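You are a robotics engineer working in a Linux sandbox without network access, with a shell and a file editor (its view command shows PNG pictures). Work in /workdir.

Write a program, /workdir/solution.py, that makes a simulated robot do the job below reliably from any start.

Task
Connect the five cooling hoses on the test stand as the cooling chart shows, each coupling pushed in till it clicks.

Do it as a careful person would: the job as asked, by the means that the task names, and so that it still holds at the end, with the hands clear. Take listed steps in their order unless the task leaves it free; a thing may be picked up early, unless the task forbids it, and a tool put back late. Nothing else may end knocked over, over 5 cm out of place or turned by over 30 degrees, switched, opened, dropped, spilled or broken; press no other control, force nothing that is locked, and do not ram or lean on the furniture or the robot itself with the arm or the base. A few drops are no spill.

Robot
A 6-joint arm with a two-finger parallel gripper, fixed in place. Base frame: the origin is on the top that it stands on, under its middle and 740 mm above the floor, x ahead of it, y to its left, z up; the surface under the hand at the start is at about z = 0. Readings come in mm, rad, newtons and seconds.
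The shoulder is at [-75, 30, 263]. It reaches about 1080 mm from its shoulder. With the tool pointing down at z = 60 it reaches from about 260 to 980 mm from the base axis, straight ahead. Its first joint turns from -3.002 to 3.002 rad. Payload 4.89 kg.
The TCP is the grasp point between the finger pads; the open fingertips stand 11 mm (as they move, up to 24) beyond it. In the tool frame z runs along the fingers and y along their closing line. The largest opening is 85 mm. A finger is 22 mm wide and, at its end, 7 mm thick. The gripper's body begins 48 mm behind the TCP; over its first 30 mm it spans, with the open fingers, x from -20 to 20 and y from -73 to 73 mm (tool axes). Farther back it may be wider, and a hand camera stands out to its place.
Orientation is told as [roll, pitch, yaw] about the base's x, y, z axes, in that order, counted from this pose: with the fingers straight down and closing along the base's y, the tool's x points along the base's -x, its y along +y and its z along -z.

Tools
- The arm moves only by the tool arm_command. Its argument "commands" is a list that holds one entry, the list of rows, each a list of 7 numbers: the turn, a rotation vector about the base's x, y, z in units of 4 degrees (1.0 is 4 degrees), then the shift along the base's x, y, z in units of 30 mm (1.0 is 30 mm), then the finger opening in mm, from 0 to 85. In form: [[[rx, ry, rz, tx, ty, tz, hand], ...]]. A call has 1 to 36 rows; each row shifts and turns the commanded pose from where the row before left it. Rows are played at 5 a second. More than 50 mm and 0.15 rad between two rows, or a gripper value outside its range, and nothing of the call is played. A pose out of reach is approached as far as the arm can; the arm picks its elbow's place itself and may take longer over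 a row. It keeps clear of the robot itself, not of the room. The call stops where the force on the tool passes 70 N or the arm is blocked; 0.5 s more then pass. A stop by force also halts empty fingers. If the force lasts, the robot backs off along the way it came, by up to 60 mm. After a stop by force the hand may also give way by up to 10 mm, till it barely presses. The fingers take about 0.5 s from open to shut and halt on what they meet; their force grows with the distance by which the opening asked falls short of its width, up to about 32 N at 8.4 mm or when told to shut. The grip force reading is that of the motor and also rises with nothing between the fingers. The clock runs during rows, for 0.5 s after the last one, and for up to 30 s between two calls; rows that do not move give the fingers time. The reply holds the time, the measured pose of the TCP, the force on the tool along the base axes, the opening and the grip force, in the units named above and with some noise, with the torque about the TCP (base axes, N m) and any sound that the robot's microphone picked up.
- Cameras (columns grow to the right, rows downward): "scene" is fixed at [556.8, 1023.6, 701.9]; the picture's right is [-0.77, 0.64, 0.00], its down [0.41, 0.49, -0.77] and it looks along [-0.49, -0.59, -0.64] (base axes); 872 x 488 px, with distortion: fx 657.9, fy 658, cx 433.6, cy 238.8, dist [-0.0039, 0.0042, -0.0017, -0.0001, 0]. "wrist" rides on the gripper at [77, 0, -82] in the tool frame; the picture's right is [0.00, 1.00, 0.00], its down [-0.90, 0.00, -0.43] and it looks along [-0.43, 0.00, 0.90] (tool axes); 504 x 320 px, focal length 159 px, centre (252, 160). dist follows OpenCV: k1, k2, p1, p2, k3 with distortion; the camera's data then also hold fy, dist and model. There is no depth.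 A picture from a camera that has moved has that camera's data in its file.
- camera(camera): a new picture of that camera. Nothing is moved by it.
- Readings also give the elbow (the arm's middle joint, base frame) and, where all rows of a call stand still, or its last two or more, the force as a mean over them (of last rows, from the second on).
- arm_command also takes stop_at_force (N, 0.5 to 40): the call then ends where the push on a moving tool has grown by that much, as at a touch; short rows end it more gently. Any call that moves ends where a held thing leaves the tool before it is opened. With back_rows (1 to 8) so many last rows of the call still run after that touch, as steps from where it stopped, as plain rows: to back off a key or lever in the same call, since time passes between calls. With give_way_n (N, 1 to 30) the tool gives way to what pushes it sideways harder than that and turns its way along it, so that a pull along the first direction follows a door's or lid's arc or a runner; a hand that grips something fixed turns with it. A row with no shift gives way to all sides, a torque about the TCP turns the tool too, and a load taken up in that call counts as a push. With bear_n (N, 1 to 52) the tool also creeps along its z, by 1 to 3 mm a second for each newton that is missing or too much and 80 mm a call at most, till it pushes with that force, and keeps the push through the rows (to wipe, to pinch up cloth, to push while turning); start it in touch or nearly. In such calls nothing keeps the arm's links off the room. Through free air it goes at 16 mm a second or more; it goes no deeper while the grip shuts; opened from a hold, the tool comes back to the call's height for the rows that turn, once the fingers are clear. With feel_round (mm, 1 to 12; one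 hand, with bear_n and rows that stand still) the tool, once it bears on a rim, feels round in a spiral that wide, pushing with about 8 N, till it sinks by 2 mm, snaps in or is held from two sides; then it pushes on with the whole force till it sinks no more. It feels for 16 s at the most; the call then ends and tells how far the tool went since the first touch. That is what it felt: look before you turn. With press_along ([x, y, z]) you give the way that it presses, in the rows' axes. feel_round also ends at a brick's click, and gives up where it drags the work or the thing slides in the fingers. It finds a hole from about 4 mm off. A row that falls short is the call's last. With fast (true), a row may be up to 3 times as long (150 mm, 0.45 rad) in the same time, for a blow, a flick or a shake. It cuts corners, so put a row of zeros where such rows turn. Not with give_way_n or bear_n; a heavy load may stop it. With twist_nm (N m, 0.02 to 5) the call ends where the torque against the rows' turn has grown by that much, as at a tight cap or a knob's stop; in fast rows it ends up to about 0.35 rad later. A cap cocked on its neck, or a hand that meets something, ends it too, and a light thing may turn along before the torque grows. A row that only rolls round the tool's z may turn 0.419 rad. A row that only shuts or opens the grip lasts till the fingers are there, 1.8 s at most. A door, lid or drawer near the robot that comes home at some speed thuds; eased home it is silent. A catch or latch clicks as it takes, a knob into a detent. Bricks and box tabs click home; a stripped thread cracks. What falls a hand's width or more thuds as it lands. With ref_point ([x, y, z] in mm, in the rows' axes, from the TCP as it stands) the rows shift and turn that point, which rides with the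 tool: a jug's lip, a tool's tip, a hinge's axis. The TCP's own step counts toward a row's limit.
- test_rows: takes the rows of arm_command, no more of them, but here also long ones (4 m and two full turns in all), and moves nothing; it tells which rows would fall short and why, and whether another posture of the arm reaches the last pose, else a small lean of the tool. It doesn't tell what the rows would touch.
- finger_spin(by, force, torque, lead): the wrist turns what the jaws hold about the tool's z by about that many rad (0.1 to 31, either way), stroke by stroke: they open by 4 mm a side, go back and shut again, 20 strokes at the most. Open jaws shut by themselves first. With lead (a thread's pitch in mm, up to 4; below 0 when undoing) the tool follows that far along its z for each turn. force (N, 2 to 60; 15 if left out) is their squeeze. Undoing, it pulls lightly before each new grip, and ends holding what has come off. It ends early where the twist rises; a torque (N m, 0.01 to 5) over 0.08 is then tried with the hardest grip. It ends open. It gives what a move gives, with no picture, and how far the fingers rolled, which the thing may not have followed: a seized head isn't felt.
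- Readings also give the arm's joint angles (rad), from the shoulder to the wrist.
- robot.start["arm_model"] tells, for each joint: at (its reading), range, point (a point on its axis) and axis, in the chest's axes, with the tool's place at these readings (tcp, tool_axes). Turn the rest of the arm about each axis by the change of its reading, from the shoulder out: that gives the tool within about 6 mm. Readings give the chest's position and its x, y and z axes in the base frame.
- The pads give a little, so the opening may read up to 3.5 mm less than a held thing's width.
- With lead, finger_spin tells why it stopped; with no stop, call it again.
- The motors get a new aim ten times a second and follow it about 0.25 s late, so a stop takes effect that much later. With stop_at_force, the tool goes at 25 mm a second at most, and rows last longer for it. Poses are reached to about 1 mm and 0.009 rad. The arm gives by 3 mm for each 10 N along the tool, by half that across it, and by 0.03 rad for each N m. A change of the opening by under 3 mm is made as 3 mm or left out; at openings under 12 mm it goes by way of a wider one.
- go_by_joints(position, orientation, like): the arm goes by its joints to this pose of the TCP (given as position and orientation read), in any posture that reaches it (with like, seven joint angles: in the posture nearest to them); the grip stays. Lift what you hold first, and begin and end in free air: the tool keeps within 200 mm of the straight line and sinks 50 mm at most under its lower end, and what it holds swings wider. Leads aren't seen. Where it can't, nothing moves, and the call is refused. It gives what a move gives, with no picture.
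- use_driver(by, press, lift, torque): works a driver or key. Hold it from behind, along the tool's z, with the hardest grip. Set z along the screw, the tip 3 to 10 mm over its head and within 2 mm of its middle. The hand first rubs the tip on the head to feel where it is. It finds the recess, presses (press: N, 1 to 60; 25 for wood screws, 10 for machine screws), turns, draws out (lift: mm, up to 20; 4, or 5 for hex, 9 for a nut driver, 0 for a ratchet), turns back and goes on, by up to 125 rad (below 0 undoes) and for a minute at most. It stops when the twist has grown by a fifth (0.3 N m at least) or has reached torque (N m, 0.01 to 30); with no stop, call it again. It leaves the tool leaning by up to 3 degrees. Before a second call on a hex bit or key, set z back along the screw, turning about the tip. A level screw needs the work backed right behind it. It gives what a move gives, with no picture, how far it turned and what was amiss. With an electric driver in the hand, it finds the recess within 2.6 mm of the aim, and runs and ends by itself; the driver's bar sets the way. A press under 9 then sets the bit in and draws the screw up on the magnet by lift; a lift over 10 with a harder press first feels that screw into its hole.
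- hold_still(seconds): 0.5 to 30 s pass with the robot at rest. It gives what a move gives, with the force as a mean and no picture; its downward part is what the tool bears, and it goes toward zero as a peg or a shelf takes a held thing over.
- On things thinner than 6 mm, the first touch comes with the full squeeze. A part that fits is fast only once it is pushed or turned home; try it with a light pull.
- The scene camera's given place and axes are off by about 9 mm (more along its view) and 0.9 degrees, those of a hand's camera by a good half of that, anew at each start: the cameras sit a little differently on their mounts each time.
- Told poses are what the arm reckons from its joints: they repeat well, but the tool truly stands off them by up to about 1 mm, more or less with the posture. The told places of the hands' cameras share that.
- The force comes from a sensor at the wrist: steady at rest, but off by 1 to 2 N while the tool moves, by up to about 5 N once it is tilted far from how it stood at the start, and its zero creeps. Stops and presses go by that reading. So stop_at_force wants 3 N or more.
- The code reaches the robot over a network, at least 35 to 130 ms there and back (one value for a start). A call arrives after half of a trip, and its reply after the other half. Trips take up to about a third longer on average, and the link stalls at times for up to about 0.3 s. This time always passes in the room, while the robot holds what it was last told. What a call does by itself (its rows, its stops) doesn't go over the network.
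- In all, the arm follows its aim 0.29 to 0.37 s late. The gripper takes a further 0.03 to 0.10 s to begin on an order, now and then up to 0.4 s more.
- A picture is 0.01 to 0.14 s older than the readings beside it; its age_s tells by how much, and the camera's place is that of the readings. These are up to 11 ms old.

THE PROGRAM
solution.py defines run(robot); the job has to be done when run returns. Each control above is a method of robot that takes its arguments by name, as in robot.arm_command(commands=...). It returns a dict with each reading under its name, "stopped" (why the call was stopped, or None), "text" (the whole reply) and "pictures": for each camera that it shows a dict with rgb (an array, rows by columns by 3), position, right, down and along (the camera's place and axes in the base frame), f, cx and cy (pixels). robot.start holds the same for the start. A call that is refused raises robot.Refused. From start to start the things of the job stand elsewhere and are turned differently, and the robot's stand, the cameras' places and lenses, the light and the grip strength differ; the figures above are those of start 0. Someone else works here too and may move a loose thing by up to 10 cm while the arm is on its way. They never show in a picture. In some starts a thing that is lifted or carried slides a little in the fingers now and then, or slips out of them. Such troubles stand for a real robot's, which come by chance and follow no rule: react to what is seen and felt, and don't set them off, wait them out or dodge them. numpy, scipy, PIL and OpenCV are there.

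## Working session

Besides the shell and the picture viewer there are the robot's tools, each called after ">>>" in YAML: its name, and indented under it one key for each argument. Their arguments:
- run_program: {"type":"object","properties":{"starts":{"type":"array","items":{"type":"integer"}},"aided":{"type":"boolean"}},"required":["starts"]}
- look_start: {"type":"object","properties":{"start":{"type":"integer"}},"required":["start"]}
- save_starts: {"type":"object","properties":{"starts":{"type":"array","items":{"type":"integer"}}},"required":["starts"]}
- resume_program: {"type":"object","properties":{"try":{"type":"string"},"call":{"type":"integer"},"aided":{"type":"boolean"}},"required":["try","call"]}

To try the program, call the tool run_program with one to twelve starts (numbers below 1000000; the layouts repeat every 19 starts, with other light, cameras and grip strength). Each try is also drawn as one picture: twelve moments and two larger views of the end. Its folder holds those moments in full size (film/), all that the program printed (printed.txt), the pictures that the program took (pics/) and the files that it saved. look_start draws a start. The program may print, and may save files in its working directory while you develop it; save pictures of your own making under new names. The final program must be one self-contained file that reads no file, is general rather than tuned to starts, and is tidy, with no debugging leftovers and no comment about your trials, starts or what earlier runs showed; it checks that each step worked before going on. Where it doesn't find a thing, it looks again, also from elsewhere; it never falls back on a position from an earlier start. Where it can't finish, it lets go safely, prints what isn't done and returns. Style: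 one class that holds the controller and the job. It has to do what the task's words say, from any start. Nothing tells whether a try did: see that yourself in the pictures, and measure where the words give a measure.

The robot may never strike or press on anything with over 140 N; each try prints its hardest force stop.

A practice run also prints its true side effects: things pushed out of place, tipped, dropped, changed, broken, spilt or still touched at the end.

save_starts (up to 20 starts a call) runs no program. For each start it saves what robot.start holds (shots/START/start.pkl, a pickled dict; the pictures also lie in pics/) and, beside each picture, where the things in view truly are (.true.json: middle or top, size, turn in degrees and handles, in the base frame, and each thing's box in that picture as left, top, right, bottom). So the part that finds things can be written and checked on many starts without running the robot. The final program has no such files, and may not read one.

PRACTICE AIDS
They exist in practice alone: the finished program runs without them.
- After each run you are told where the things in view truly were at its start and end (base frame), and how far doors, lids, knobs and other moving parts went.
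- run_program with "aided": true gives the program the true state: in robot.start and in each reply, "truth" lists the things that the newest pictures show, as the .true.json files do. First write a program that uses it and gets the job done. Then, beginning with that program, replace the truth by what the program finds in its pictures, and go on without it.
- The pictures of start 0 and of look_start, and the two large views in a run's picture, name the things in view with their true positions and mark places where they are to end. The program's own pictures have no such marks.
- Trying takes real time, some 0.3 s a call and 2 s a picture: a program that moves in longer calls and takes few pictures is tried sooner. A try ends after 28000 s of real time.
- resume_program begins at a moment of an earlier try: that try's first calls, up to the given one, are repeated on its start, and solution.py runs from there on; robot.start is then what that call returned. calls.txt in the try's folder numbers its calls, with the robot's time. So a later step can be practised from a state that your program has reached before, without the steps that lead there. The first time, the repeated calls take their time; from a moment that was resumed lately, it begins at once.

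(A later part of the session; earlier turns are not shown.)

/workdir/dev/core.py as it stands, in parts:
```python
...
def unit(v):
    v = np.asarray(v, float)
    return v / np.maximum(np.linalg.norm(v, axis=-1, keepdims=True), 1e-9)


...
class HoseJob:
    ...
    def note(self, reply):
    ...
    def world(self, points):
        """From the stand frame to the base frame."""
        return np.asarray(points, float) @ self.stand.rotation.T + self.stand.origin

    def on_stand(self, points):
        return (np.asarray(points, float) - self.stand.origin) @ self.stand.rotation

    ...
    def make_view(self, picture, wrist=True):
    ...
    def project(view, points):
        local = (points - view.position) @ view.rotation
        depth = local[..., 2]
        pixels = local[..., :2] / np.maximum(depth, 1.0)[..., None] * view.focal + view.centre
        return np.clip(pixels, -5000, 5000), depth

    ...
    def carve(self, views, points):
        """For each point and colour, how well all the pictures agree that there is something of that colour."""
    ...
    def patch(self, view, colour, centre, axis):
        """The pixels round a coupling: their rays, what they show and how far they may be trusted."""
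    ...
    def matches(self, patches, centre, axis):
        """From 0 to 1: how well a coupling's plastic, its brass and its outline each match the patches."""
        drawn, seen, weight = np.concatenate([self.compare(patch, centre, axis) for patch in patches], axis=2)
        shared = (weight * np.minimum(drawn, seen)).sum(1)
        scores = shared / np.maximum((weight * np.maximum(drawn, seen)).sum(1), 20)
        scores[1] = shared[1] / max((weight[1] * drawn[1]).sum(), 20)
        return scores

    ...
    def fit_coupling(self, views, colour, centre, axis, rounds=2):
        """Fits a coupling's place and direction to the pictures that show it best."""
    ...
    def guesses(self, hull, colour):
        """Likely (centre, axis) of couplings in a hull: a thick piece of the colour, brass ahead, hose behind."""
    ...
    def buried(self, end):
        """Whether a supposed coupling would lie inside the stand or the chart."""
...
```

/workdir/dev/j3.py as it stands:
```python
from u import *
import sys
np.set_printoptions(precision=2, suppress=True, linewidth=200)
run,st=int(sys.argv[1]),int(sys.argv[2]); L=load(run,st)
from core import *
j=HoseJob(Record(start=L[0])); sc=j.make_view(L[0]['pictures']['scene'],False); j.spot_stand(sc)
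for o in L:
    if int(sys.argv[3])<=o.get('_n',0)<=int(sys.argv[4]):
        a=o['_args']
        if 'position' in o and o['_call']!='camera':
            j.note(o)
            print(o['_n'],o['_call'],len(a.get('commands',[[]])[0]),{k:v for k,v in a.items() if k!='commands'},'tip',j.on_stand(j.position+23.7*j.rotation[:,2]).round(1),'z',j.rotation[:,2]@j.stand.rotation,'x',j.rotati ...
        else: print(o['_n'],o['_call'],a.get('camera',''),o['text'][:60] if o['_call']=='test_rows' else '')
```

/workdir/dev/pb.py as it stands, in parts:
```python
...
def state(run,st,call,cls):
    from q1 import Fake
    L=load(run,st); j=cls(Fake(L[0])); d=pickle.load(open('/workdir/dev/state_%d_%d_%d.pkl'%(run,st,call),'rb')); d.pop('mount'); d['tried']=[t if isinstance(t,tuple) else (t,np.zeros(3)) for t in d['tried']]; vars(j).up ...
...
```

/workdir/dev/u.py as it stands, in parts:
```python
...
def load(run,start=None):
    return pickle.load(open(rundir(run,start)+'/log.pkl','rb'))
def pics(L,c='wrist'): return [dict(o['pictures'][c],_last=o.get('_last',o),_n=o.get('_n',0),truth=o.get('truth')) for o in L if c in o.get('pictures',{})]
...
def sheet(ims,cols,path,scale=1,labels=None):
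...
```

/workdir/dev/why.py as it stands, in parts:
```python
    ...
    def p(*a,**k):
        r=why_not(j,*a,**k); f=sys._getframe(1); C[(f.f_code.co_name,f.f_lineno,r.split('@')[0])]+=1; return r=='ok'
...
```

>>> run_program:
  starts: [227,246,265,228,247,215,234,127,222,225]
  aided: true

```text
start 227: the program ran to its end; ended at 781 s after 525 calls; force stops 0; side effects: none; picture: runs/020_start227/film.png
truly, at the start (base frame, mm): blue hose middle [436.0, -82.0, 4.0]; blue coupling middle [258.0, -42.0, 7.0], turned 173.0 degrees; blue coupling middle [614.0, -122.0, 7.0], turned 173.0 degrees; yellow hose middle [409.0, -380.0, 4.0]; yellow coupling middle [252.0, -372.0, 7.0], turned -150.0 degrees; yellow coupling middle [567.0, -388.0, 7.0], turned -150.0 degrees; green hose middle [369.0, -136.0, 4.0]; green coupling middle [187.0, -132.0, 7.0], turned -174.0 degrees; green coupling middle [552.0, -141.0, 7.0], turned -170.0 degrees; white hose middle [334.0, -351.0, 4.0]; white coupling middle [187.0, -358.0, 7.0], turned -86.0 degrees; white coupling middle [482.0, -343.0, 7.0], turned -84.0 degrees; red hose middle [416.0, -316.0, 4.0]; red coupling middle [233.0, -314.0, 7.0], turned -173.0 degrees; red coupling middle [598.0, -317.0, 7.0], turned -177.0 degrees; cooling chart middle [476.0, 110.0, 133.0], turned 5.0 degrees
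truly, at the end (base frame, mm): blue hose middle [317.0, -192.0, 148.0]; blue coupling middle [243.0, -201.0, 55.0], turned 71.0 degrees; blue coupling middle [389.0, -201.0, 55.0], turned -82.0 degrees; yellow hose middle [248.0, -197.0, 138.0]; yellow coupling middle [201.0, -201.0, 55.0], turned 144.0 degrees; yellow coupling middle [295.0, -201.0, 55.0], turned -83.0 degrees; green hose middle [411.0, -194.0, 148.0]; green coupling middle [337.0, -201.0, 55.0], turned 75.0 degrees; green coupling middle [483.0, -201.0, 55.0], turned -83.0 degrees; white hose middle [547.0, -198.0, 135.0]; white coupling middle [525.0, -201.0, 55.0], turned 135.0 degrees; white coupling middle [577.0, -201.0, 55.0], turned -81.0 degrees; red hose middle [527.0, -195.0, 143.0]; red coupling middle [431.0, -201.0, 55.0], turned 72.0 degrees; red coupling middle [619.0, -201.0, 55.0], turned -82.0 degrees
All five hoses are connected.

start 246: the program ran to its end; ended at 748 s after 521 calls; force stops 0; side effects: none; picture: runs/020_start246/film.png
truly, at the start (base frame, mm): blue hose middle [436.0, -82.0, 4.0]; blue coupling middle [258.0, -42.0, 7.0], turned 173.0 degrees; blue coupling middle [614.0, -123.0, 7.0], turned 173.0 degrees; yellow hose middle [409.0, -380.0, 4.0]; yellow coupling middle [252.0, -372.0, 7.0], turned -150.0 degrees; yellow coupling middle [567.0, -388.0, 7.0], turned -150.0 degrees; green hose middle [369.0, -136.0, 4.0]; green coupling middle [552.0, -141.0, 7.0], turned -170.0 degrees; white hose middle [334.0, -351.0, 4.0]; white coupling middle [187.0, -358.0, 7.0], turned -86.0 degrees; white coupling middle [481.0, -343.0, 7.0], turned -84.0 degrees; red hose middle [415.0, -316.0, 4.0]; red coupling middle [233.0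, -314.0, 7.0], turned -173.0 degrees; red coupling middle [598.0, -317.0, 7.0], turned -177.0 degrees; cooling chart middle [476.0, 109.0, 133.0], turned 5.0 degrees
truly, at the end (base frame, mm): blue hose middle [316.0, -193.0, 148.0]; blue coupling middle [243.0, -201.0, 55.0], turned 81.0 degrees; blue coupling middle [389.0, -201.0, 56.0], turned -87.0 degrees; yellow hose middle [248.0, -198.0, 138.0]; yellow coupling middle [201.0, -201.0, 55.0], turned 139.0 degrees; yellow coupling middle [295.0, -201.0, 55.0], turned -83.0 degrees; green hose middle [410.0, -195.0, 148.0]; green coupling middle [337.0, -201.0, 55.0], turned 78.0 degrees; green coupling middle [483.0, -201.0, 55.0], turned -82.0 degrees; white hose middle [548.0, -199.0, 135.0]; white coupling middle [525.0, -201.0, 56.0], turned 148.0 degrees; white coupling middle [577.0, -201.0, 55.0], turned -87.0 degrees; red hose middle [526.0, -196.0, 142.0]; red coupling middle [431.0, -201.0, 55.0], turned 72.0 degrees; red coupling middle [619.0, -201.0, 55.0], turned -82.0 degrees
All five hoses are connected.

start 265: the program ran to its end; ended at 767 s after 521 calls; force stops 0; side effects: none; picture: runs/020_start265/film.png
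truly, at the start (base frame, mm): blue hose middle [436.0, -82.0, 4.0]; blue coupling middle [258.0, -42.0, 7.0], turned 173.0 degrees; blue coupling middle [614.0, -122.0, 7.0], turned 173.0 degrees; yellow hose middle [409.0, -380.0, 4.0]; yellow coupling middle [252.0, -372.0, 7.0], turned -150.0 degrees; yellow coupling middle [567.0, -388.0, 7.0], turned -150.0 degrees; green hose middle [369.0, -136.0, 4.0]; green coupling middle [187.0, -132.0, 7.0], turned -174.0 degrees; green coupling middle [552.0, -141.0, 7.0], turned -170.0 degrees; white hose middle [334.0, -351.0, 4.0]; white coupling middle [187.0, -358.0, 7.0], turned -86.0 degrees; white coupling middle [482.0, -343.0, 7.0], turned -84.0 degrees; red hose middle [416.0, -316.0, 4.0]; red coupling middle [233.0, -314.0, 7.0], turned -173.0 degrees; red coupling middle [598.0, -317.0, 7.0], turned -177.0 degrees; cooling chart middle [476.0, 110.0, 133.0], turned 5.0 degrees
truly, at the end (base frame, mm): blue hose middle [317.0, -191.0, 148.0]; blue coupling middle [243.0, -201.0, 55.0], turned 79.0 degrees; blue coupling middle [389.0, -201.0, 55.0], turned -86.0 degrees; yellow hose middle [247.0, -196.0, 138.0]; yellow coupling middle [201.0, -201.0, 55.0], turned 140.0 degrees; yellow coupling middle [295.0, -201.0, 55.0], turned -81.0 degrees; green hose middle [411.0, -194.0, 148.0]; green coupling middle [337.0, -201.0, 55.0], turned 76.0 degrees; green coupling middle [483.0, -201.0, 55.0], turned -82.0 degrees; white hose middle [547.0, -198.0, 135.0]; white coupling middle [525.0, -201.0, 55.0], turned 138.0 degrees; white coupling middle [577.0, -201.0, 55.0], turned -81.0 degrees; red hose middle [527.0, -195.0, 143.0]; red coupling middle [431.0, -201.0, 55.0], turned 69.0 degrees;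 red coupling middle [619.0, -201.0, 55.0], turned -81.0 degrees
All five hoses are connected.

start 228: the program ran to its end; ended at 1094 s after 727 calls; force stops 0; side effects: none; picture: runs/020_start228/film.png
truly, at the start (base frame, mm): blue hose middle [222.0, 350.0, 4.0]; blue coupling middle [323.0, 500.0, 7.0], turned 33.0 degrees; blue coupling middle [132.0, 191.0, 7.0], turned 55.0 degrees; yellow hose middle [137.0, 539.0, 4.0]; yellow coupling middle [246.0, 654.0, 7.0], turned 65.0 degrees; yellow coupling middle [30.0, 424.0, 7.0], turned 63.0 degrees; green hose middle [145.0, 294.0, 6.0]; green coupling middle [313.0, 359.0, 7.0], turned 106.0 degrees; green coupling middle [3.0, 184.0, 7.0], turned -43.0 degrees; white hose middle [-28.0, 470.0, 4.0]; white coupling middle [91.0, 556.0, 7.0], turned 119.0 degrees; white coupling middle [-148.0, 383.0, 7.0], turned 122.0 degrees; red hose middle [48.0, 465.0, 4.0]; red coupling middle [169.0, 602.0, 7.0], turned 56.0 degrees; red coupling middle [-72.0, 328.0, 7.0], turned 51.0 degrees; cooling chart middle [429.0, 314.0, 133.0], turned -142.0 degrees
truly, at the end (base frame, mm): blue hose middle [201.0, 476.0, 148.0]; blue coupling middle [252.0, 536.0, 55.0], turned -53.0 degrees; blue coupling middle [149.0, 432.0, 55.0], turned 153.0 degrees; yellow hose middle [248.0, 525.0, 138.0]; yellow coupling middle [282.0, 565.0, 55.0], turned -55.0 degrees; yellow coupling middle [215.0, 499.0, 55.0], turned 113.0 degrees; green hose middle [138.0, 413.0, 148.0]; green coupling middle [186.0, 469.0, 55.0], turned -179.0 degrees; green coupling middle [82.0, 366.0, 55.0], turned -94.0 degrees; white hose middle [42.0, 317.0, 135.0]; white coupling middle [53.0, 337.0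, 56.0], turned 3.0 degrees; white coupling middle [16.0, 300.0, 55.0], turned 143.0 degrees; red hose middle [54.0, 333.0, 143.0]; red coupling middle [119.0, 403.0, 55.0], turned -60.0 degrees; red coupling middle [-14.0, 270.0, 55.0], turned 151.0 degrees
Setback: the fingers met something 2 mm before the green coupling
Setback: the blue coupling is not where it was seen
All five hoses are connected.

start 247: the program ran to its end; ended at 971 s after 609 calls; force stops 0; side effects: none; picture: runs/020_start247/film.png
truly, at the start (base frame, mm): blue hose middle [222.0, 350.0, 4.0]; blue coupling middle [323.0, 500.0, 7.0], turned 33.0 degrees; blue coupling middle [132.0, 191.0, 7.0], turned 55.0 degrees; yellow hose middle [137.0, 539.0, 4.0]; yellow coupling middle [246.0, 654.0, 7.0], turned 65.0 degrees; yellow coupling middle [30.0, 424.0, 7.0], turned 63.0 degrees; green hose middle [145.0, 294.0, 6.0]; green coupling middle [313.0, 359.0, 7.0], turned 106.0 degrees; green coupling middle [3.0, 184.0, 7.0], turned -43.0 degrees; white hose middle [-28.0, 470.0, 4.0]; white coupling middle [91.0, 556.0, 7.0], turned 119.0 degrees; white coupling middle [-148.0, 383.0, 7.0], turned 122.0 degrees; red hose middle [48.0, 465.0, 4.0]; red coupling middle [169.0, 602.0, 7.0], turned 56.0 degrees; red coupling middle [-72.0, 328.0, 7.0], turned 51.0 degrees
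truly, at the end (base frame, mm): blue hose middle [201.0, 479.0, 148.0]; blue coupling middle [252.0, 536.0, 55.0], turned -110.0 degrees; blue coupling middle [149.0, 433.0, 55.0], turned -151.0 degrees; yellow hose middle [247.0, 527.0, 138.0]; yellow coupling middle [281.0, 566.0, 55.0], turned -51.0 degrees; yellow coupling middle [215.0, 499.0, 55.0], turned 105.0 degrees; green hose middle [136.0, 410.0, 148.0]; green coupling middle [185.0, 470.0, 55.0], turned -117.0 degrees; green coupling middle [82.0, 366.0, 55.0], turned -154.0 degrees; white hose middle [42.0, 317.0, 135.0]; white coupling middle [53.0, 337.0, 55.0], turned 4.0 degrees; white coupling middle [15.0, 299.0, 55.0], turned 142.0 degrees; red hose middle [54.0, 334.0, 143.0]; red coupling middle [119.0, 403.0, 55.0], turned -59.0 degrees; red coupling middle [-14.0, 270.0, 55.0], turned 153.0 degrees
All five hoses are connected.

start 215: the program ran to its end; ended at 918 s after 623 calls; force stops 0; side effects: none; picture: runs/020_start215/film.png
truly, at the start (base frame, mm): blue hose middle [238.0, 345.0, 4.0]; blue coupling middle [330.0, 502.0, 7.0], turned 61.0 degrees; blue coupling middle [146.0, 187.0, 7.0], turned 62.0 degrees; yellow hose middle [14.0, 435.0, 9.0]; yellow coupling middle [149.0, 516.0, 17.0], turned -58.0 degrees; yellow coupling middle [-126.0, 363.0, 7.0], turned 118.0 degrees; green hose middle [109.0, 296.0, 4.0]; green coupling middle [239.0, 424.0, 7.0], turned 55.0 degrees; green coupling middle [-32.0, 181.0, 7.0], turned 39.0 degrees; white hose middle [34.0, 509.0, 4.0]; white coupling middle [142.0, 610.0, 7.0], turned 50.0 degrees; white coupling middle [-74.0, 408.0, 7.0], turned 50.0 degrees; red hose middle [108.0, 513.0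, 4.0]; red coupling middle [242.0, 633.0, 7.0], turned 13.0 degrees; red coupling middle [-7.0, 373.0, 7.0], turned 32.0 degrees; cooling chart middle [446.0, 285.0, 133.0], turned -132.0 degrees
truly, at the end (base frame, mm): blue hose middle [203.0, 475.0, 147.0]; blue coupling middle [252.0, 536.0, 55.0], turned -49.0 degrees; blue coupling middle [148.0, 433.0, 55.0], turned 156.0 degrees; yellow hose middle [251.0, 531.0, 138.0]; yellow coupling middle [281.0, 566.0, 55.0], turned 60.0 degrees; yellow coupling middle [215.0, 499.0, 55.0], turned 83.0 degrees; green hose middle [134.0, 410.0, 147.0]; green coupling middle [185.0, 470.0, 55.0], turned -44.0 degrees; green coupling middle [82.0, 366.0, 55.0], turned 141.0 degrees; white hose middle [40.0, 317.0, 135.0]; white coupling middle [52.0, 337.0, 55.0], turned 2.0 degrees; white coupling middle [15.0, 300.0, 55.0], turned 142.0 degrees; red hose middle [51.0, 338.0, 141.0]; red coupling middle [118.0, 403.0, 55.0], turned 69.0 degrees; red coupling middle [-14.0, 270.0, 55.0], turned 19.0 degrees
All five hoses are connected.

start 234: the program ran to its end; ended at 886 s after 626 calls; force stops 0; side effects: none; picture: runs/020_start234/film.png
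truly, at the start (base frame, mm): blue hose middle [238.0, 345.0, 4.0]; blue coupling middle [330.0, 502.0, 7.0], turned 61.0 degrees; blue coupling middle [146.0, 187.0, 7.0], turned 62.0 degrees; yellow hose middle [14.0, 435.0, 9.0]; yellow coupling middle [149.0, 516.0, 17.0], turned -58.0 degrees; yellow coupling middle [-126.0, 363.0, 7.0], turned 118.0 degrees; green hose middle [109.0, 296.0, 4.0]; green coupling middle [239.0, 424.0, 7.0], turned 55.0 degrees; green coupling middle [-32.0, 181.0, 7.0], turned 39.0 degrees; white hose middle [34.0, 509.0, 4.0]; white coupling middle [142.0, 610.0, 7.0], turned 50.0 degrees; white coupling middle [-74.0, 408.0, 7.0], turned 50.0 degrees; red hose middle [108.0, 513.0, 4.0]; red coupling middle [242.0, 633.0, 7.0], turned 13.0 degrees; red coupling middle [-7.0, 373.0, 7.0], turned 32.0 degrees
truly, at the end (base frame, mm): blue hose middle [204.0, 474.0, 147.0]; blue coupling middle [252.0, 536.0, 55.0], turned -49.0 degrees; blue coupling middle [148.0, 433.0, 55.0], turned 150.0 degrees; yellow hose middle [252.0, 530.0, 138.0]; yellow coupling middle [281.0, 566.0, 55.0], turned 51.0 degrees; yellow coupling middle [215.0, 499.0, 55.0], turned 84.0 degrees; green hose middle [135.0, 410.0, 148.0]; green coupling middle [185.0, 470.0, 55.0], turned -44.0 degrees; green coupling middle [82.0, 366.0, 55.0], turned 153.0 degrees; white hose middle [32.0, 308.0, 134.0]; white coupling middle [52.0, 337.0, 55.0], turned -59.0 degrees; white coupling middle [15.0, 300.0, 55.0], turned 106.0 degrees; red hose middle [52.0, 337.0, 141.0]; red coupling middle [119.0, 403.0, 55.0], turned 69.0 degrees; red coupling middle [-14.0, 270.0, 55.0], turned 23.0 degrees
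Setback: the yellow coupling slipped out of the fingers
All five hoses are connected.

start 127: the program ran to its end; ended at 852 s after 632 calls; force stops 0; side effects: none; picture: runs/020_start127/film.png
truly, at the start (base frame, mm): blue hose middle [427.0, -125.0, 4.0]; blue coupling middle [245.0, -130.0, 7.0], turned -172.0 degrees; blue coupling middle [610.0, -120.0, 7.0], turned -173.0 degrees; yellow hose middle [392.0, -379.0, 4.0]; yellow coupling middle [234.0, -387.0, 7.0], turned -145.0 degrees; yellow coupling middle [549.0, -371.0, 7.0], turned -144.0 degrees; green hose middle [427.0, -86.0, 4.0]; green coupling middle [244.0, -90.0, 7.0], turned -171.0 degrees; green coupling middle [609.0, -82.0, 7.0], turned -168.0 degrees; white hose middle [455.0, -335.0, 4.0]; white coupling middle [308.0, -334.0, 7.0], turned -91.0 degrees; white coupling middle [603.0, -337.0, 7.0], turned -88.0 degrees; red hose middle [454.0, -281.0, 4.0]; red coupling middle [272.0, -288.0, 7.0], turned -170.0 degrees; red coupling middle [637.0, -273.0, 7.0], turned -174.0 degrees; cooling chart middle [374.0, 96.0, 133.0], turned 13.0 degrees
truly, at the end (base frame, mm): blue hose middle [317.0, -194.0, 148.0]; blue coupling middle [243.0, -201.0, 55.0], turned 72.0 degrees; blue coupling middle [389.0, -201.0, 55.0], turned -78.0 degrees; yellow hose middle [248.0, -198.0, 138.0]; yellow coupling middle [201.0, -201.0, 55.0], turned 136.0 degrees; yellow coupling middle [295.0, -201.0, 55.0], turned -81.0 degrees; green hose middle [411.0, -189.0, 147.0]; green coupling middle [337.0, -201.0, 55.0], turned 60.0 degrees; green coupling middle [483.0, -201.0, 55.0], turned -82.0 degrees; white hose middle [561.0, -197.0, 134.0]; white coupling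 middle [525.0, -201.0, 55.0], turned 81.0 degrees; white coupling middle [577.0, -201.0, 55.0], turned -137.0 degrees; red hose middle [532.0, -194.0, 141.0]; red coupling middle [431.0, -201.0, 55.0], turned 73.0 degrees; red coupling middle [619.0, -202.0, 55.0], turned -133.0 degrees; cooling chart middle [391.0, 102.0, 133.0], turned 7.0 degrees
Setback: the blue coupling slipped out of the fingers
Setback: the red coupling did not click into METER OUT
All five hoses are connected.

start 222: the program ran to its end; ended at 702 s after 528 calls; force stops 0; side effects: none; picture: runs/020_start222/film.png
truly, at the start (base frame, mm): blue hose middle [427.0, -125.0, 4.0]; blue coupling middle [245.0, -130.0, 7.0], turned -172.0 degrees; blue coupling middle [610.0, -120.0, 7.0], turned -173.0 degrees; yellow hose middle [392.0, -379.0, 4.0]; yellow coupling middle [234.0, -387.0, 7.0], turned -145.0 degrees; yellow coupling middle [549.0, -371.0, 7.0], turned -144.0 degrees; green hose middle [427.0, -86.0, 4.0]; green coupling middle [244.0, -90.0, 7.0], turned -171.0 degrees; green coupling middle [609.0, -82.0, 7.0], turned -168.0 degrees; white hose middle [455.0, -335.0, 4.0]; white coupling middle [308.0, -334.0, 7.0], turned -91.0 degrees; white coupling middle [603.0, -337.0, 7.0], turned -88.0 degrees; red hose middle [454.0, -281.0, 4.0]; red coupling middle [272.0, -288.0, 7.0], turned -170.0 degrees; red coupling middle [637.0, -273.0, 7.0], turned -174.0 degrees; cooling chart middle [374.0, 96.0, 133.0], turned 13.0 degrees
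truly, at the end (base frame, mm): blue hose middle [316.0, -196.0, 148.0]; blue coupling middle [243.0, -201.0, 55.0], turned 78.0 degrees; blue coupling middle [389.0, -201.0, 55.0], turned -86.0 degrees; yellow hose middle [247.0, -200.0, 138.0]; yellow coupling middle [201.0, -201.0, 55.0], turned 145.0 degrees; yellow coupling middle [295.0, -201.0, 55.0], turned -81.0 degrees; green hose middle [411.0, -192.0, 148.0]; green coupling middle [337.0, -201.0, 55.0], turned 67.0 degrees; green coupling middle [483.0, -201.0, 55.0], turned -85.0 degrees; white hose middle [546.0, -198.0, 135.0]; white coupling middle [525.0, -201.0, 55.0], turned 133.0 degrees; white coupling middle [577.0, -201.0, 55.0], turned -81.0 degrees; red hose middle [529.0, -196.0, 142.0]; red coupling middle [431.0, -201.0, 55.0], turned 73.0 degrees; red coupling middle [619.0, -201.0, 55.0], turned -63.0 degrees; cooling chart middle [393.0, 98.0, 133.0], turned 8.0 degrees
All five hoses are connected.

start 225: the program ran to its end; ended at 1117 s after 770 calls; force stops 1, the hardest at 70 N; side effects: none; picture: runs/020_start225/film.png
truly, at the start (base frame, mm): blue hose middle [511.0, -52.0, 5.0]; blue coupling middle [330.0, -64.0, 7.0], turned 99.0 degrees; blue coupling middle [693.0, -66.0, 7.0], turned -96.0 degrees; yellow hose middle [337.0, -312.0, 4.0]; yellow coupling middle [186.0, -355.0, 7.0], turned 148.0 degrees; yellow coupling middle [487.0, -270.0, 7.0], turned -83.0 degrees; green hose middle [463.0, -115.0, 4.0]; green coupling middle [281.0, -102.0, 7.0], turned -171.0 degrees; green coupling middle [645.0, -130.0, 7.0], turned -180.0 degrees; white hose middle [510.0, -308.0, 4.0]; white coupling middle [376.0, -369.0, 7.0], turned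 -132.0 degrees; white coupling middle [651.0, -269.0, 7.0], turned 165.0 degrees; red hose middle [408.0, -300.0, 8.0]; red coupling middle [228.0, -277.0, 7.0], turned -20.0 degrees; red coupling middle [585.0, -344.0, 8.0], turned -18.0 degrees; cooling chart middle [482.0, 55.0, 133.0], turned -4.0 degrees
truly, at the end (base frame, mm): blue hose middle [320.0, -199.0, 147.0]; blue coupling middle [243.0, -201.0, 55.0], turned 138.0 degrees; blue coupling middle [389.0, -201.0, 55.0], turned -125.0 degrees; yellow hose middle [254.0, -194.0, 138.0]; yellow coupling middle [201.0, -201.0, 55.0], turned 82.0 degrees; yellow coupling middle [295.0, -201.0, 56.0], turned -126.0 degrees; green hose middle [417.0, -192.0, 147.0]; green coupling middle [337.0, -201.0, 56.0], turned 86.0 degrees; green coupling middle [483.0, -201.0, 55.0], turned -138.0 degrees; white hose middle [559.0, -201.0, 134.0]; white coupling middle [525.0, -201.0, 55.0], turned 82.0 degrees; white coupling middle [577.0, -201.0, 55.0], turned -139.0 degrees; red hose middle [526.0, -198.0, 142.0]; red coupling middle [431.0, -201.0, 55.0], turned 91.0 degrees; red coupling middle [619.0, -201.0, 55.0], turned -82.0 degrees; cooling chart middle [482.0, 55.0, 133.0], turned -4.0 degrees
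Setback: found no coupling that can be taken
Setback: found no coupling that can be taken
Setback: the fingers did not close on the blue coupling alone
All five hoses are connected.
```

```bash
cd /workdir && grep -v 'clock\| in \|hover\|rim' runs/020_start225/dbg.txt | cut -c1-230
```

```text
[25|34] bearings [ 200.47 -202.39    0.  ] 45.49 [478.07 -41.55  -0.05] {'blue': [1, 4], 'yellow': [0, 2], 'green': [3, 6], 'white': [7, 8], 'red': [5, 9]} 
[51|55] ends r0.63@370,-138,7 g0.56@94,98,7 y0.56@-1,-152,7 w0.56@186,-161,7 g0.55@430,72,7 r0.52@40,-77,7 b0.52@478,136,7 y0.48@273,-71,7 w0.44@436,-70,7 b0.41@142,139,7 -6.95 ('green', ([94., 98.,  7.]), 'grasp') 
[57|81] close green 0.64 [0.89 0.78 0.89] tilt 85 ('err', ([-1. ,  1.4, -0.6]), 90)
[62|88] taken 4.17 26 80.0 1.2 14.5 0.0 
[96|132] ends g0.67@280,-119,24 7.23 ('green', ([ 281., -119.,   25.]), 'push') 
[102|184] pushed green 0.0 [ 0.02  0.08 -0.11] 
[114|195] ends g0.69@310,-124,28 0.61 ('green', ([ 311., -125.,   28.]), 'grasp') 
[123|206] close green 0.64 [0.84 0.79 0.86] tilt 39 ('err', ([0.3, 1.5, 1.6]), 41)
[128|211] taken 0.82 32 80.0 8.0 13.9 0.0 
[168|253] ends r0.61@371,-138,7 r0.60@40,-77,7 w0.55@186,-162,7 y0.54@-1,-152,7 y0.52@273,-71,7 w0.50@436,-70,7 b0.46@478,136,7 0.91 ('red', ([ 371., -139.,    7.]), 'grasp') 
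[177|297] close red 0.72 [0.9  0.78 0.88] tilt 88 ('err', ([0., 2., 1.]), 87)
[182|303] taken 0.91 32 86.0 4.5 14.5 0.0 
[212|348] ends r0.63@291,-116,26 9.87 ('red', ([ 291., -117.,   26.]), 'grasp') 
[221|362] close red 0.69 [0.86 0.81 0.86] tilt 44 ('err', ([0.8, 0.9, 0.7]), 46)
[226|369] taken 6.0 32 86.0 8.0 13.9 0.0 
[270|413] ends y0.57@-1,-152,7 w0.56@187,-161,7 w0.55@436,-70,7 y0.54@273,-72,7 b0.47@478,136,7 0.91 ('yellow', ([  -2., -152.,    7.]), 'grasp') 
[279|454] close yellow 0.52 [0.72 0.48 0.88] tilt 87 ('err', ([1., 1., 0.]), 90)
[284|462] taken 0.91 32 86.0 4.5 14.5 0.0 
[312|498] ends y0.57@154,-93,33 0.97 ('yellow', ([155., -93.,  34.]), 'grasp') 
[321|506] close yellow 0.6 [0.58 0.86 0.88] tilt 20 ('err', ([0.8, 0.8, 1.1]), 26)
[326|511] taken 0.9 32 80.0 8.0 14.5 0.0 
[373|558] ends w0.56@436,-70,7 w0.56@187,-161,7 b0.47@478,136,7 4.91 ('white', ([ 187., -162.,    7.]), 'grasp') 
[382|587] close white 0.51 [0.78 0.25 0.76] tilt 89 ('err', ([ 0.7,  1.3, -0.2]), 90)
[387|593] taken 0.91 32 86.0 4.5 14.5 0.0 
[412|628] ends w0.61@445,-105,33 4.68 ('white', ([ 446., -106.,   34.]), 'grasp') 
[421|637] close white 0.62 [0.87 0.73 0.85] tilt 19 ('err', ([0.4, 1.1, 1.4]), 23)
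[426|642] taken 0.57 32 80.0 8.0 13.9 0.0 
[471|690] ends b0.47@478,136,7 inf None 
[472|690] SETBACK found no coupling that can be taken 
[496|728] ends b0.47@478,136,7 inf None 
[497|728] SETBACK found no coupling that can be taken 
[532|774] ends b0.52@478,136,7 b0.49@142,139,7 -1.94 ('blue', ([142., 140.,   7.]), 'push') 
[538|820] pushed blue 0.0 [-0.22  0.97  0.3 ] 
[579|863] ends b0.44@89,132,7 b0.38@428,141,7 -8.35 ('blue', ([ 90., 133.,   7.]), 'grasp') 
[585|880] close blue 0.55 [0.86 0.72 0.83] tilt 82 ('err', ([-1.3,  0.8, -0.9]), 90)
[594|888] taken 2.52 32 86.0 2.2 0.0 0.0 
[595|888] SETBACK the fingers did not close on the blue coupling alone 
[643|929] ends b0.51@89,132,7 b0.41@427,141,7 5.17 ('blue', ([ 90., 132.,   7.]), 'push') 
[649|970] pushed blue 0.0 [-0.29  0.56 -0.63] 
[688|1005] ends b0.50@93,110,7 b0.42@427,141,7 -2.88 ('blue', ([ 93., 111.,   7.]), 'grasp') 
[694|1020] close blue 0.57 [0.84 0.76 0.82] tilt 82 ('err', ([-0.9,  0.7, -1. ]), 90)
[699|1026] taken 1.12 32 86.0 3.2 13.9 0.0 
[732|1075] ends b0.58@189,-87,29 1.11 ('blue', ([190., -87.,  30.]), 'grasp') 
[741|1083] close blue 0.63 [0.83 0.73 0.82] tilt 33 ('err', ([0.7, 1.2, 0.6]), 37)
[746|1089] taken 1.14 32 80.0 8.0 14.5 0.0 
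```

```bash
cd /workdir && export PYTHONPATH=dev:$PYTHONPATH && grep '!!' runs/020_start2*/dbg.txt runs/020_start127/dbg.txt | cut -c1-200; python3 dev/j3.py 20 225 533 539; python3 dev/j3.py 20 225 586 597; cat > /tmp/a.py <<'E'
from u import *
import numpy as np
L=load(20,225)
P=[p for p in pics(L) if 448<=p['_n']<=600]
print([p['_n'] for p in P])
Q=[p for p in P if p['_n']>=460 and p['_n']<=471]+[p for p in P if p['_n']>=580 and p['_n']<=590]
S=[p for p in pics(L,'scene') if 530<=p['_n']<=600]
sheet([p['rgb'] for p in Q[:7]]+[s['rgb'][100:420,300:804] for s in S[:2]],3,'v/s225.png',labels=[p['_n'] for p in Q[:7]]+[s['_n'] for s in S[:2]])
E
python3 /tmp/a.py
```

```text
runs/020_start225/dbg.txt:[594] !! stopped in row 1: the force on the tool passed its limit at 70 N (the readings are from after the stop); the commanded pose is now the measured one
runs/020_start234/dbg.txt:[297] !! stopped in row 5: the held thing left the tool; the commanded pose is now the measured one
runs/020_start127/dbg.txt:[180] !! stopped in row 6: the held thing left the tool; the commanded pose is now the measured one
533 test_rows  every row is in reach
534 arm_command 25 {} tip [174.3 127.   78.8] z [-0.24 -0.03 -0.97] x [ 0.14 -0.99  0.  ] F [ 0.8 -0.7  0.4] w 0.0 None
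535 arm_command 1 {} tip [162.9 125.2  32.8] z [-0.24 -0.03 -0.97] x [ 0.14 -0.99  0.  ] F [ 0.5 -0.5  0.2] w 0.0 None
536 arm_command 9 {'stop_at_force': 5} tip [157.4 123.7  11.7] z [-0.24 -0.03 -0.97] x [ 0.14 -0.99  0.  ] F [ 1.  -0.6  0.7] w 0.0 None
537 arm_command 29 {'stop_at_force': 14} tip [ 99.7 116.8  11.9] z [-0.24 -0.03 -0.97] x [ 0.14 -0.99 -0.  ] F [4.4 0.1 3.8] w 0.0 None
538 camera scene 
539 arm_command 3 {} tip [115.9 119.6  79. ] z [-0.24 -0.04 -0.97] x [ 0.14 -0.99  0.  ] F [ 0.3 -0.5 -0.7] w 0.0 None
586 test_rows  every row is in reach
587 test_rows  would fall short: row 7 (row 7: the arm would meet the robot
588 test_rows  would fall short: row 7 (row 7: the arm would meet the robot
589 test_rows  would fall short: row 7 (row 7: the arm would meet the robot
590 test_rows  would fall short: row 7 (row 7: the arm would meet the robot
591 test_rows  every row is in reach
592 arm_command 2 {} tip [ 93.6 112.9  28.5] z [-0.07  0.14 -0.99] x [ 1.    0.05 -0.07] F [ 0.3 -0.5 -0.8] w 31.9 None
593 arm_command 9 {'stop_at_force': 6} tip [ 92.3 114.1  10.3] z [-0.07  0.14 -0.99] x [ 1.    0.05 -0.07] F [ 0.1  0.1 -0.6] w 31.9 None
594 arm_command 1 {} tip [ 94.  112.4  14.6] z [-0.07  0.13 -0.99] x [ 1.    0.05 -0.06] F [ 2.5 -1.5  0. ] w 0.0 stopped in row 1: the force on the tool passed its limit at 70 N (the 
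595 camera scene 
596 arm_command 1 {} tip [ 94.1 112.7  13.8] z [-0.07  0.13 -0.99] x [ 1.    0.05 -0.06] F [ 0.5 -0.8 -0.7] w 26.1 None
597 arm_command 5 {} tip [ 99.4 103.5  88.4] z [-0.07  0.14 -0.99] x [ 1.    0.04 -0.06] F [ 0.5 -0.5 -1.5] w 26.1 None
[450, 453, 456, 459, 462, 465, 468, 471, 475, 478, 481, 484, 487, 490, 493, 496, 500, 503, 506, 509, 512, 515, 518, 521, 524, 527, 530, 543, 546, 549, 552, 555, 558, 561, 564, 567, 570, 573, 582, 585, 600]
```

View /workdir/v/s225.png

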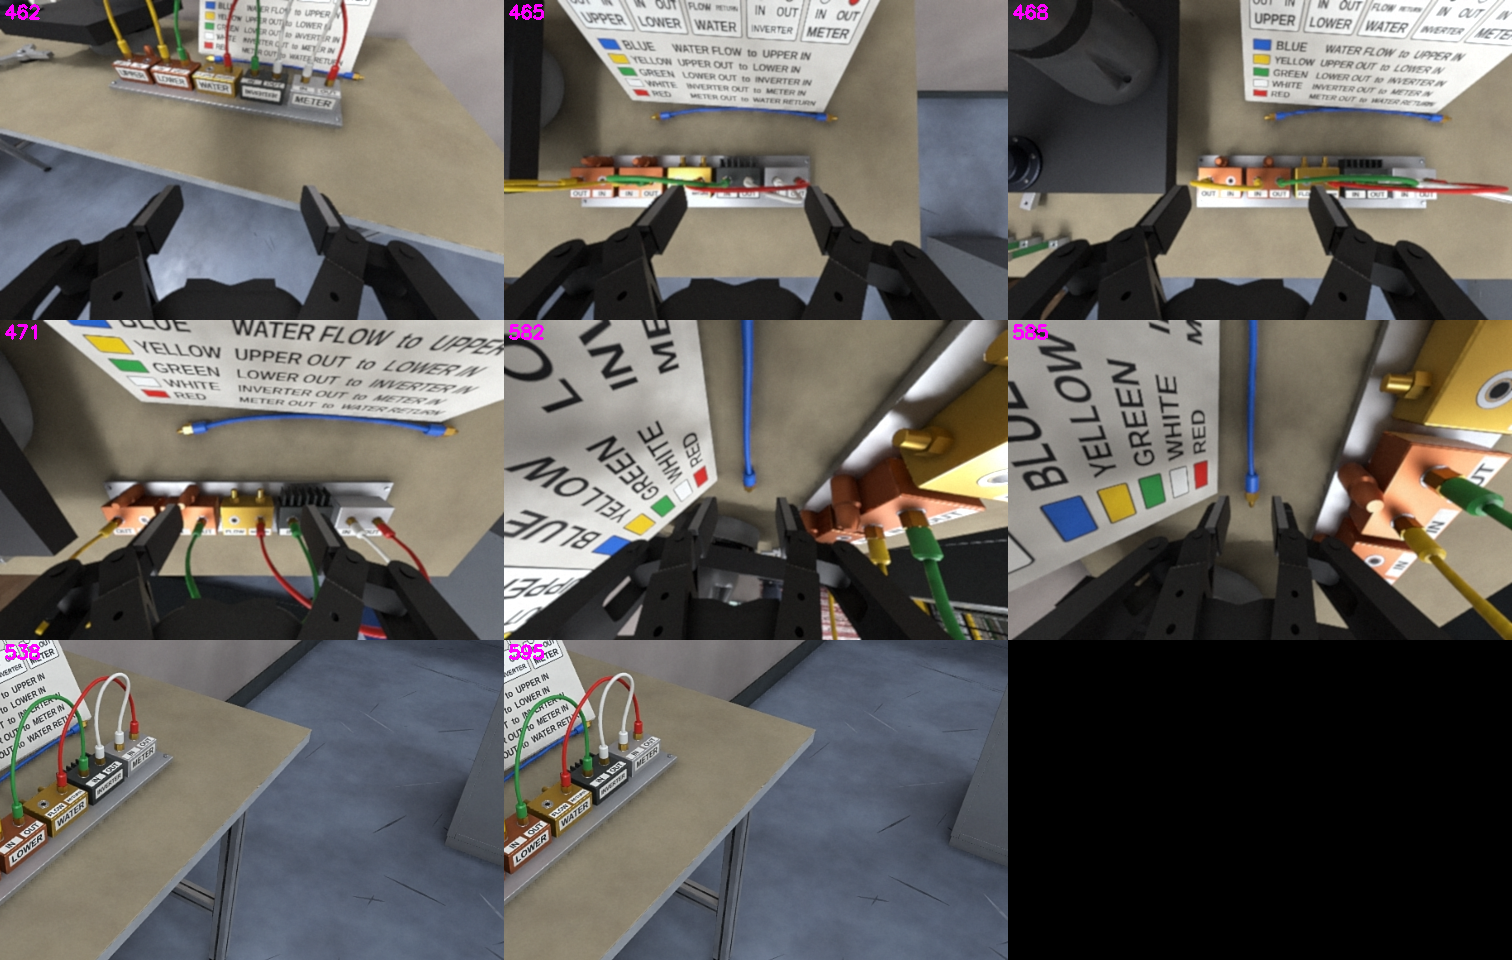

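```bash
cd /workdir && export PYTHONPATH=dev:$PYTHONPATH && cat > /tmp/a.py <<'E'
from u import *
import numpy as np
np.set_printoptions(precision=2, suppress=True, linewidth=200)
L=load(20,225)
for o in L:
    if o.get('_n') in (587,591,592,593,594): 
        print(o['_n'],o['text'][:700]); print(np.array(o['_args']['commands'][0])[:,3:6].sum(0)*30, len(o['_args']['commands'][0]))
E
python3 /tmp/a.py; python3 dev/pb.py 20 225 448 586
```

```text
587 would fall short: row 7 (row 7: the arm would meet the robot's body; short by 12.0 mm and 0.0 rad; another posture of the arm reaches the last pose)
[ -60.94 -217.95   48.9 ] 29
591 every row is in reach
[ -60.94 -217.95   48.9 ] 29
592 time: 884.4
position: [299.2, -75.5, 51.9]
orientation: [-0.143, -0.068, -3.079]
force: [0.3, -0.5, -0.8]
torque: [0.07, 0.04, 0.01]
width: 31.9
grasp_force: 0.1
joint angles: [-0.901, 0.11, 0.0, 2.773, 2.728, 1.545, 2.182]
elbow: [94.0, -31.9, 685.0]
joints allow a turn about the tool's z of: [0.873, -5.236]
chest position: [-0.1, -0.0, 263.1]
chest axes: [[1.0, 0.0, 0.0], [0.0, 1.0, 0.0], [0.0, 0.0, 1.0]]
[ -1.7    3.92 -30.68] 2
593 time: 886.8
position: [297.9, -74.3, 33.7]
orientation: [-0.141, -0.066, -3.079]
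force: [0.1, 0.1, -0.6]
torque: [0.0, 0.04, 0.02]
width: 31.9
grasp_force: 0.1
joint angles: [-0.901, 0.227, 0.0, 2.789, 2.862, 1.545, 2.182]
elbow: [125.0, -71.0, 677.0]
joints allow a turn about the tool's z of: [0.0, -5.236]
chest position: [-0.1, -0.0, 263.1]
chest axes: [[1.0, 0.0, 0.0], [0.0, 1.0, 0.0], [0.0, 0.0, 1.0]]
[ -1.97   3.09 -23.86] 9
594 time: 888.0
position: [299.6, -75.8, 38.0]
orientation: [-0.137, -0.065, -3.079]
force: [2.5, -1.5, 0.0]
mean force: [0.42, 0.24, 6.78]
torque: [0.12, 0.29, 0.02]
width: 0.0
grasp_force: 31.9
joint angles: [-0.899, 0.201, 0.0, 2.786, 2.836, 1.545, 2.182]
elbow: [118.1, -62.1, 679.0]
joints allow a turn about the tool's z of: [0.873, -5.236]
chest position: [-0.1, -0.0, 263.1]
chest axes: [[1.0, 0.0, 0.0001], [0.0, 1.0, -0.0001], [-0.0001, 0.0001, 1.0]]
stops so far: 1, the hardest at 70 N
stopped in row 1: the force on the tool passed its limit at 70 N (the readings are from after the stop); the commanded pose is now the measured one
[0. 0. 0.] 1
Setback: found no coupling that can be taken
Setback: found no coupling that can be taken
saved
```

```bash
cd /workdir && export PYTHONPATH=dev:$PYTHONPATH && cat > /tmp/a.py <<'E'
from pb import *
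from core import *
from u import sheet
j,L=state(20,225,448,HoseJob)
j.dbg=lambda *a,**k:None
views=[]
for o in L:
    if 451<=o.get('_n',0)<=471 and 'wrist' in o.get('pictures',{}):
        j.note(o['_last']); views.append(j.make_view(o['pictures']['wrist']))
j.ends=[]
hull=j.hull(views)
for c,a in j.guesses(hull,'blue'):
    e=j.fit_coupling(views,'blue',c,a)
    print(j.on_stand(c),a@j.stand.rotation,'->',j.on_stand(e.centre),e.axis@j.stand.rotation,round(e.score,2),j.buried(e))
c,a=j.world([142.5,139,7.2]),j.stand.rotation@unit([-1,-0.12,0])
e=j.fit_coupling(views,'blue',c,a); print('true',j.on_stand(e.centre),e.score)
ims=[]
for v in views:
    p=j.patch(v,'blue',c,a)
    print(None if p is None else (round(p.blur,2),j.matches([p],c,a)))
    u=j.project(v,c+9*a)[0].astype(int)
    if 20<u[0]<480 and 12<u[1]<300:
        w=(slice(u[1]-12,u[1]+12),slice(u[0]-20,u[0]+20))
        ims+= [v.rgb[w], np.uint8(255*np.dstack([v.maps[...,5],v.maps[...,3],v.maps[...,0]])[w]), np.uint8(255*np.dstack([v.vague[...,5],v.maps[...,1],v.glare])[w])]
sheet(ims,6,'v/b225.png',scale=6)
print(j.carve(views,np.float32(c+np.outer([-30,-16,0,8,16,22,27],a)))[0][:,[0,5]].T)
E
python3 /tmp/a.py
```

```text
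[482. 134.  10.] [ 0.99 -0.05 -0.11] -> [478.35 136.82   7.25] [ 0.99 -0.13 -0.02] 0.47 False
[138. 138.   6.] [-0.99 -0.13 -0.08] -> [143.52 139.73   7.11] [-0.98 -0.17 -0.  ] 0.3 False
true [143.6  139.75   7.12] 0.2959627948878192
None
None
None
(np.float64(3.31), array([0.59, 0.36, 0.47]))
(np.float64(2.62), array([0.79, 0.44, 0.67]))
(np.float64(2.63), array([0.76, 0.59, 0.7 ]))
(np.float64(1.75), array([0.79, 0.15, 0.53]))
[[0.29 0.46 1.   0.88 0.05 0.05 0.05]
 [0.05 0.05 0.05 0.05 0.09 0.38 0.33]]
```

View /workdir/v/b225.png

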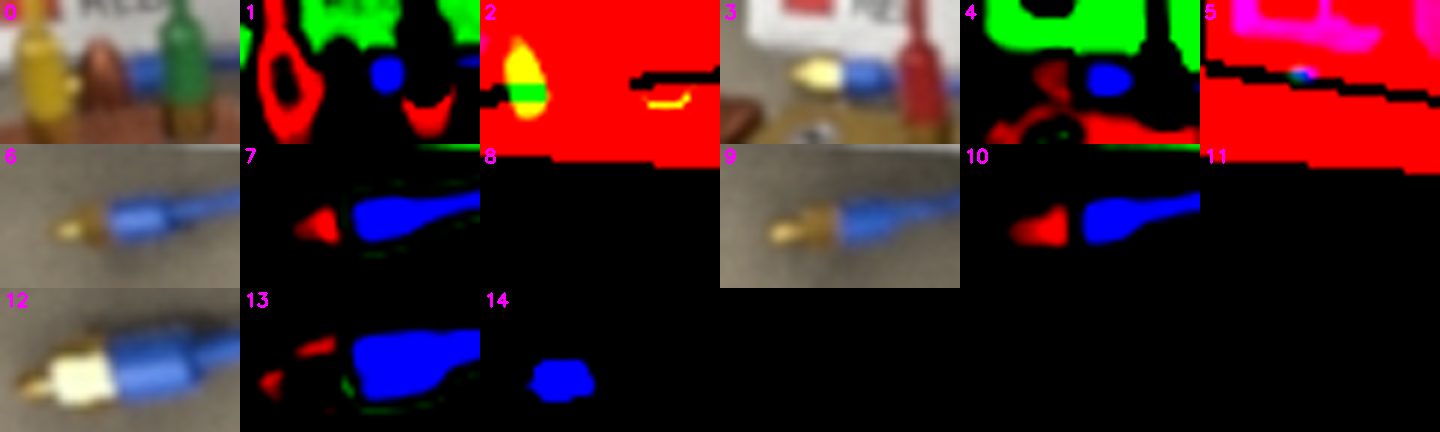

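```bash
cd /workdir && cat dev/ev2.py; ls dev/*.py | tr '\n' ' '
```

```text
"""recall of the coupling finder on recorded surveys"""
import sys,re,time,pickle,glob
from pb import Playback,End
from u import *
import core
from core import *
from q1 import Fake
HoseJob.dbg=lambda self,*a,**k: None
old=HoseJob.guesses
def variant(mode):
    def guesses(self, hull, colour):
        channel = COLOURS.index(colour)
        own, brass = [ndimage.gaussian_filter((hull.agree[..., k] + hull.sure[..., k]) / 2, 0.9, mode="constant") for k in (channel, BRASS)]
        rank = own * ndimage.maximum_filter(brass, 9) * (ndimage.maximum_filter(np.maximum(hull.sure[..., channel], hull.sure[..., BRASS]), 9) > 0.6)
        cells = np.argwhere(rank > 0.04)
        cells = cells[np.argsort(-rank[tuple(cells.T)])[:3000]]
        count = np.arange(300) + 0.5
        ways = heading(count * 2.39996, np.arcsin(count / 150 - 1))
        def along(volume, distance):
            spots = cells[:, None] + ways * distance / VOXEL
            return ndimage.map_coordinates(volume, spots.reshape(-1, 3).T, order=1).reshape(spots.shape[:2])
        if not len(cells): return []
        base = own[tuple(cells.T)][:, None] * along(brass, 16) * (1.05 - along(own, 17))
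        behind=along(own,-16)
        centres, found = np.float64(hull.points[tuple(cells.T)]), []
        for fits,n in ((base*(along(brass, 27) + 0.1) * (behind + 0.05),7),(base*behind*along(own,-30),3)):
            for _ in range(n):
                if fits.max() < 0.002: break
                cell, way = np.unravel_index(np.argmax(fits), fits.shape)
                guess=(centres[cell], self.stand.rotation @ ways[way])
                if all(np.linalg.norm(guess[0]-c)>9 or guess[1]@a<0.85 for c,a in found): found.append(guess)
                fits[np.ix_(np.linalg.norm(centres - centres[cell], axis=1) < 20, ways @ ways[way] > -0.2)] = 0
        return found
    return guesses
def surveys(run,st):
    L=load(run,st); txt=open(rundir(run,st)+'/dbg.txt').read()
    nb=int(re.search(r'\[(\d+)\|\d+\] bearings',txt)[1])
    j=HoseJob(Fake(L[0])); j.spot_stand(j.make_view(L[0]['pictures']['scene'],False))
    def view(n): j.note(L[n]['_last']); return j.make_view(L[n]['pictures']['wrist'])
    ns=[o['_n'] for o in L[1:nb+1] if o['_call']=='camera' and 'wrist' in o['pictures']]
    m=re.search(r'bearings \[([^\]]*)\] (\S+) \[([^\]]*)\] (\{.*\})',txt)
    j.spot_stand(view(ns[-8])) if len(ns)>=8 else 0
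    V=[view(n) for n in ns[-7:-1]]
    if not j.calibrate(V): print('no calib',run,st); return
    j.balance_white(V); j.circuit=eval(m[4]); j.chart=np.array(m[3].split(),float); j.spot_chart(view(ns[-1]))
    prev=nb
    for m in re.finditer(r'\[(\d+)\|\d+\] (\w+)',txt):
        n=int(m[1])
        if m[2]=='ends':
            ns=[o['_n'] for o in L[prev+1:n+1] if o['_call']=='camera' and 'wrist' in o['pictures']]
            T={}
            for k in ns:
                for t in L[k]['truth']:
                    if 'coupling' in t['name']: T[(t['name'].split()[0],*np.round(np.array(t['centre'])/6))]=t
            j.plugged={}; loose=[]
            for key,t in T.items():
                c=np.array(t['centre']); k=[q for q in range(10) if np.linalg.norm(j.port(q)+9.5*UP-c)<5]
                if k: j.plugged[k[0]]=key[0]
                else: loose.append((key[0],c))
            begun=[c for c in COLOURS if len(j.open_ports(c))==1]
            cols=begun[:1] or [c for c in COLOURS if j.open_ports(c)]
            loose=[l for l in loose if l[0] in cols]
            box=BENCH
            if begun and loose:
                ns=ns[:3]; s,t,_=j.on_stand(loose[0][1]); box=(s - 200, s + 200, BENCH[2], max(t + 100, -20), 0, 200)
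            if len(ns)>=3: yield j,n,[view(k) for k in ns],cols,box,loose
        prev=n
if __name__=='__main__':
    run=int(sys.argv[1])
    for st in map(int,sys.argv[2:]):
        tot=np.zeros((2,4))
        for j,n,V,cols,box,loose in surveys(run,st):
            h=j.hull(V,box); res=[]
            for k,g in enumerate((old,variant(1))):
                HoseJob.guesses=g; t0=time.process_time(); E=j.couplings(V,h,cols); dt=time.process_time()-t0
                hit=[any(e.colour==c and np.linalg.norm(e.centre+13.5*e.axis-p)<8 for e in E) for c,p in loose]
                false=[e for e in E if not any(e.colour==c and np.linalg.norm(e.centre+13.5*e.axis-p)<8 for c,p in loose)]
                tot[k]+=(sum(hit),len(hit),len(false),dt); res.append((sum(hit),len(hit),[(e.colour,round(e.score,2)) for e in false]))
            if res[0]!=res[1]: print('  ',run,st,n,res,flush=True)
        print(run,st,tot.round().tolist(),flush=True)
dev/base.py dev/body.py dev/body2.py dev/c1.py dev/c2.py dev/c3.py dev/c4.py dev/c5.py dev/c6.py dev/c7.py dev/cal0.py dev/core.py dev/d1.py dev/d2.py dev/d3.py dev/d4.py dev/d5.py dev/d6.py dev/d7.py dev/d8.py dev/d9.py dev/e1.py dev/ed.py dev/ev2.py dev/fake.py dev/fake2.py dev/final_018.py dev/h1.py dev/j1.py dev/j2.py dev/j3.py dev/m1.py dev/m2.py dev/m3.py dev/mk.py dev/odd.py dev/off.py dev/p1.py dev/p2.py dev/p3.py dev/p4.py dev/pb.py dev/q1.py dev/q2.py dev/q3.py dev/q4.py dev/q5.py dev/q6.py dev/q7.py dev/q8.py dev/q9.py dev/r14.py dev/r33.py dev/rp.py dev/sol_012.py dev/sol_013.py dev/sol_014.py dev/sol_016.py dev/sol_017.py dev/sol_019.py dev/sol_020.py dev/t1.py dev/u.py dev/unused.py dev/viz.py dev/why.py dev/wrap.py 
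```

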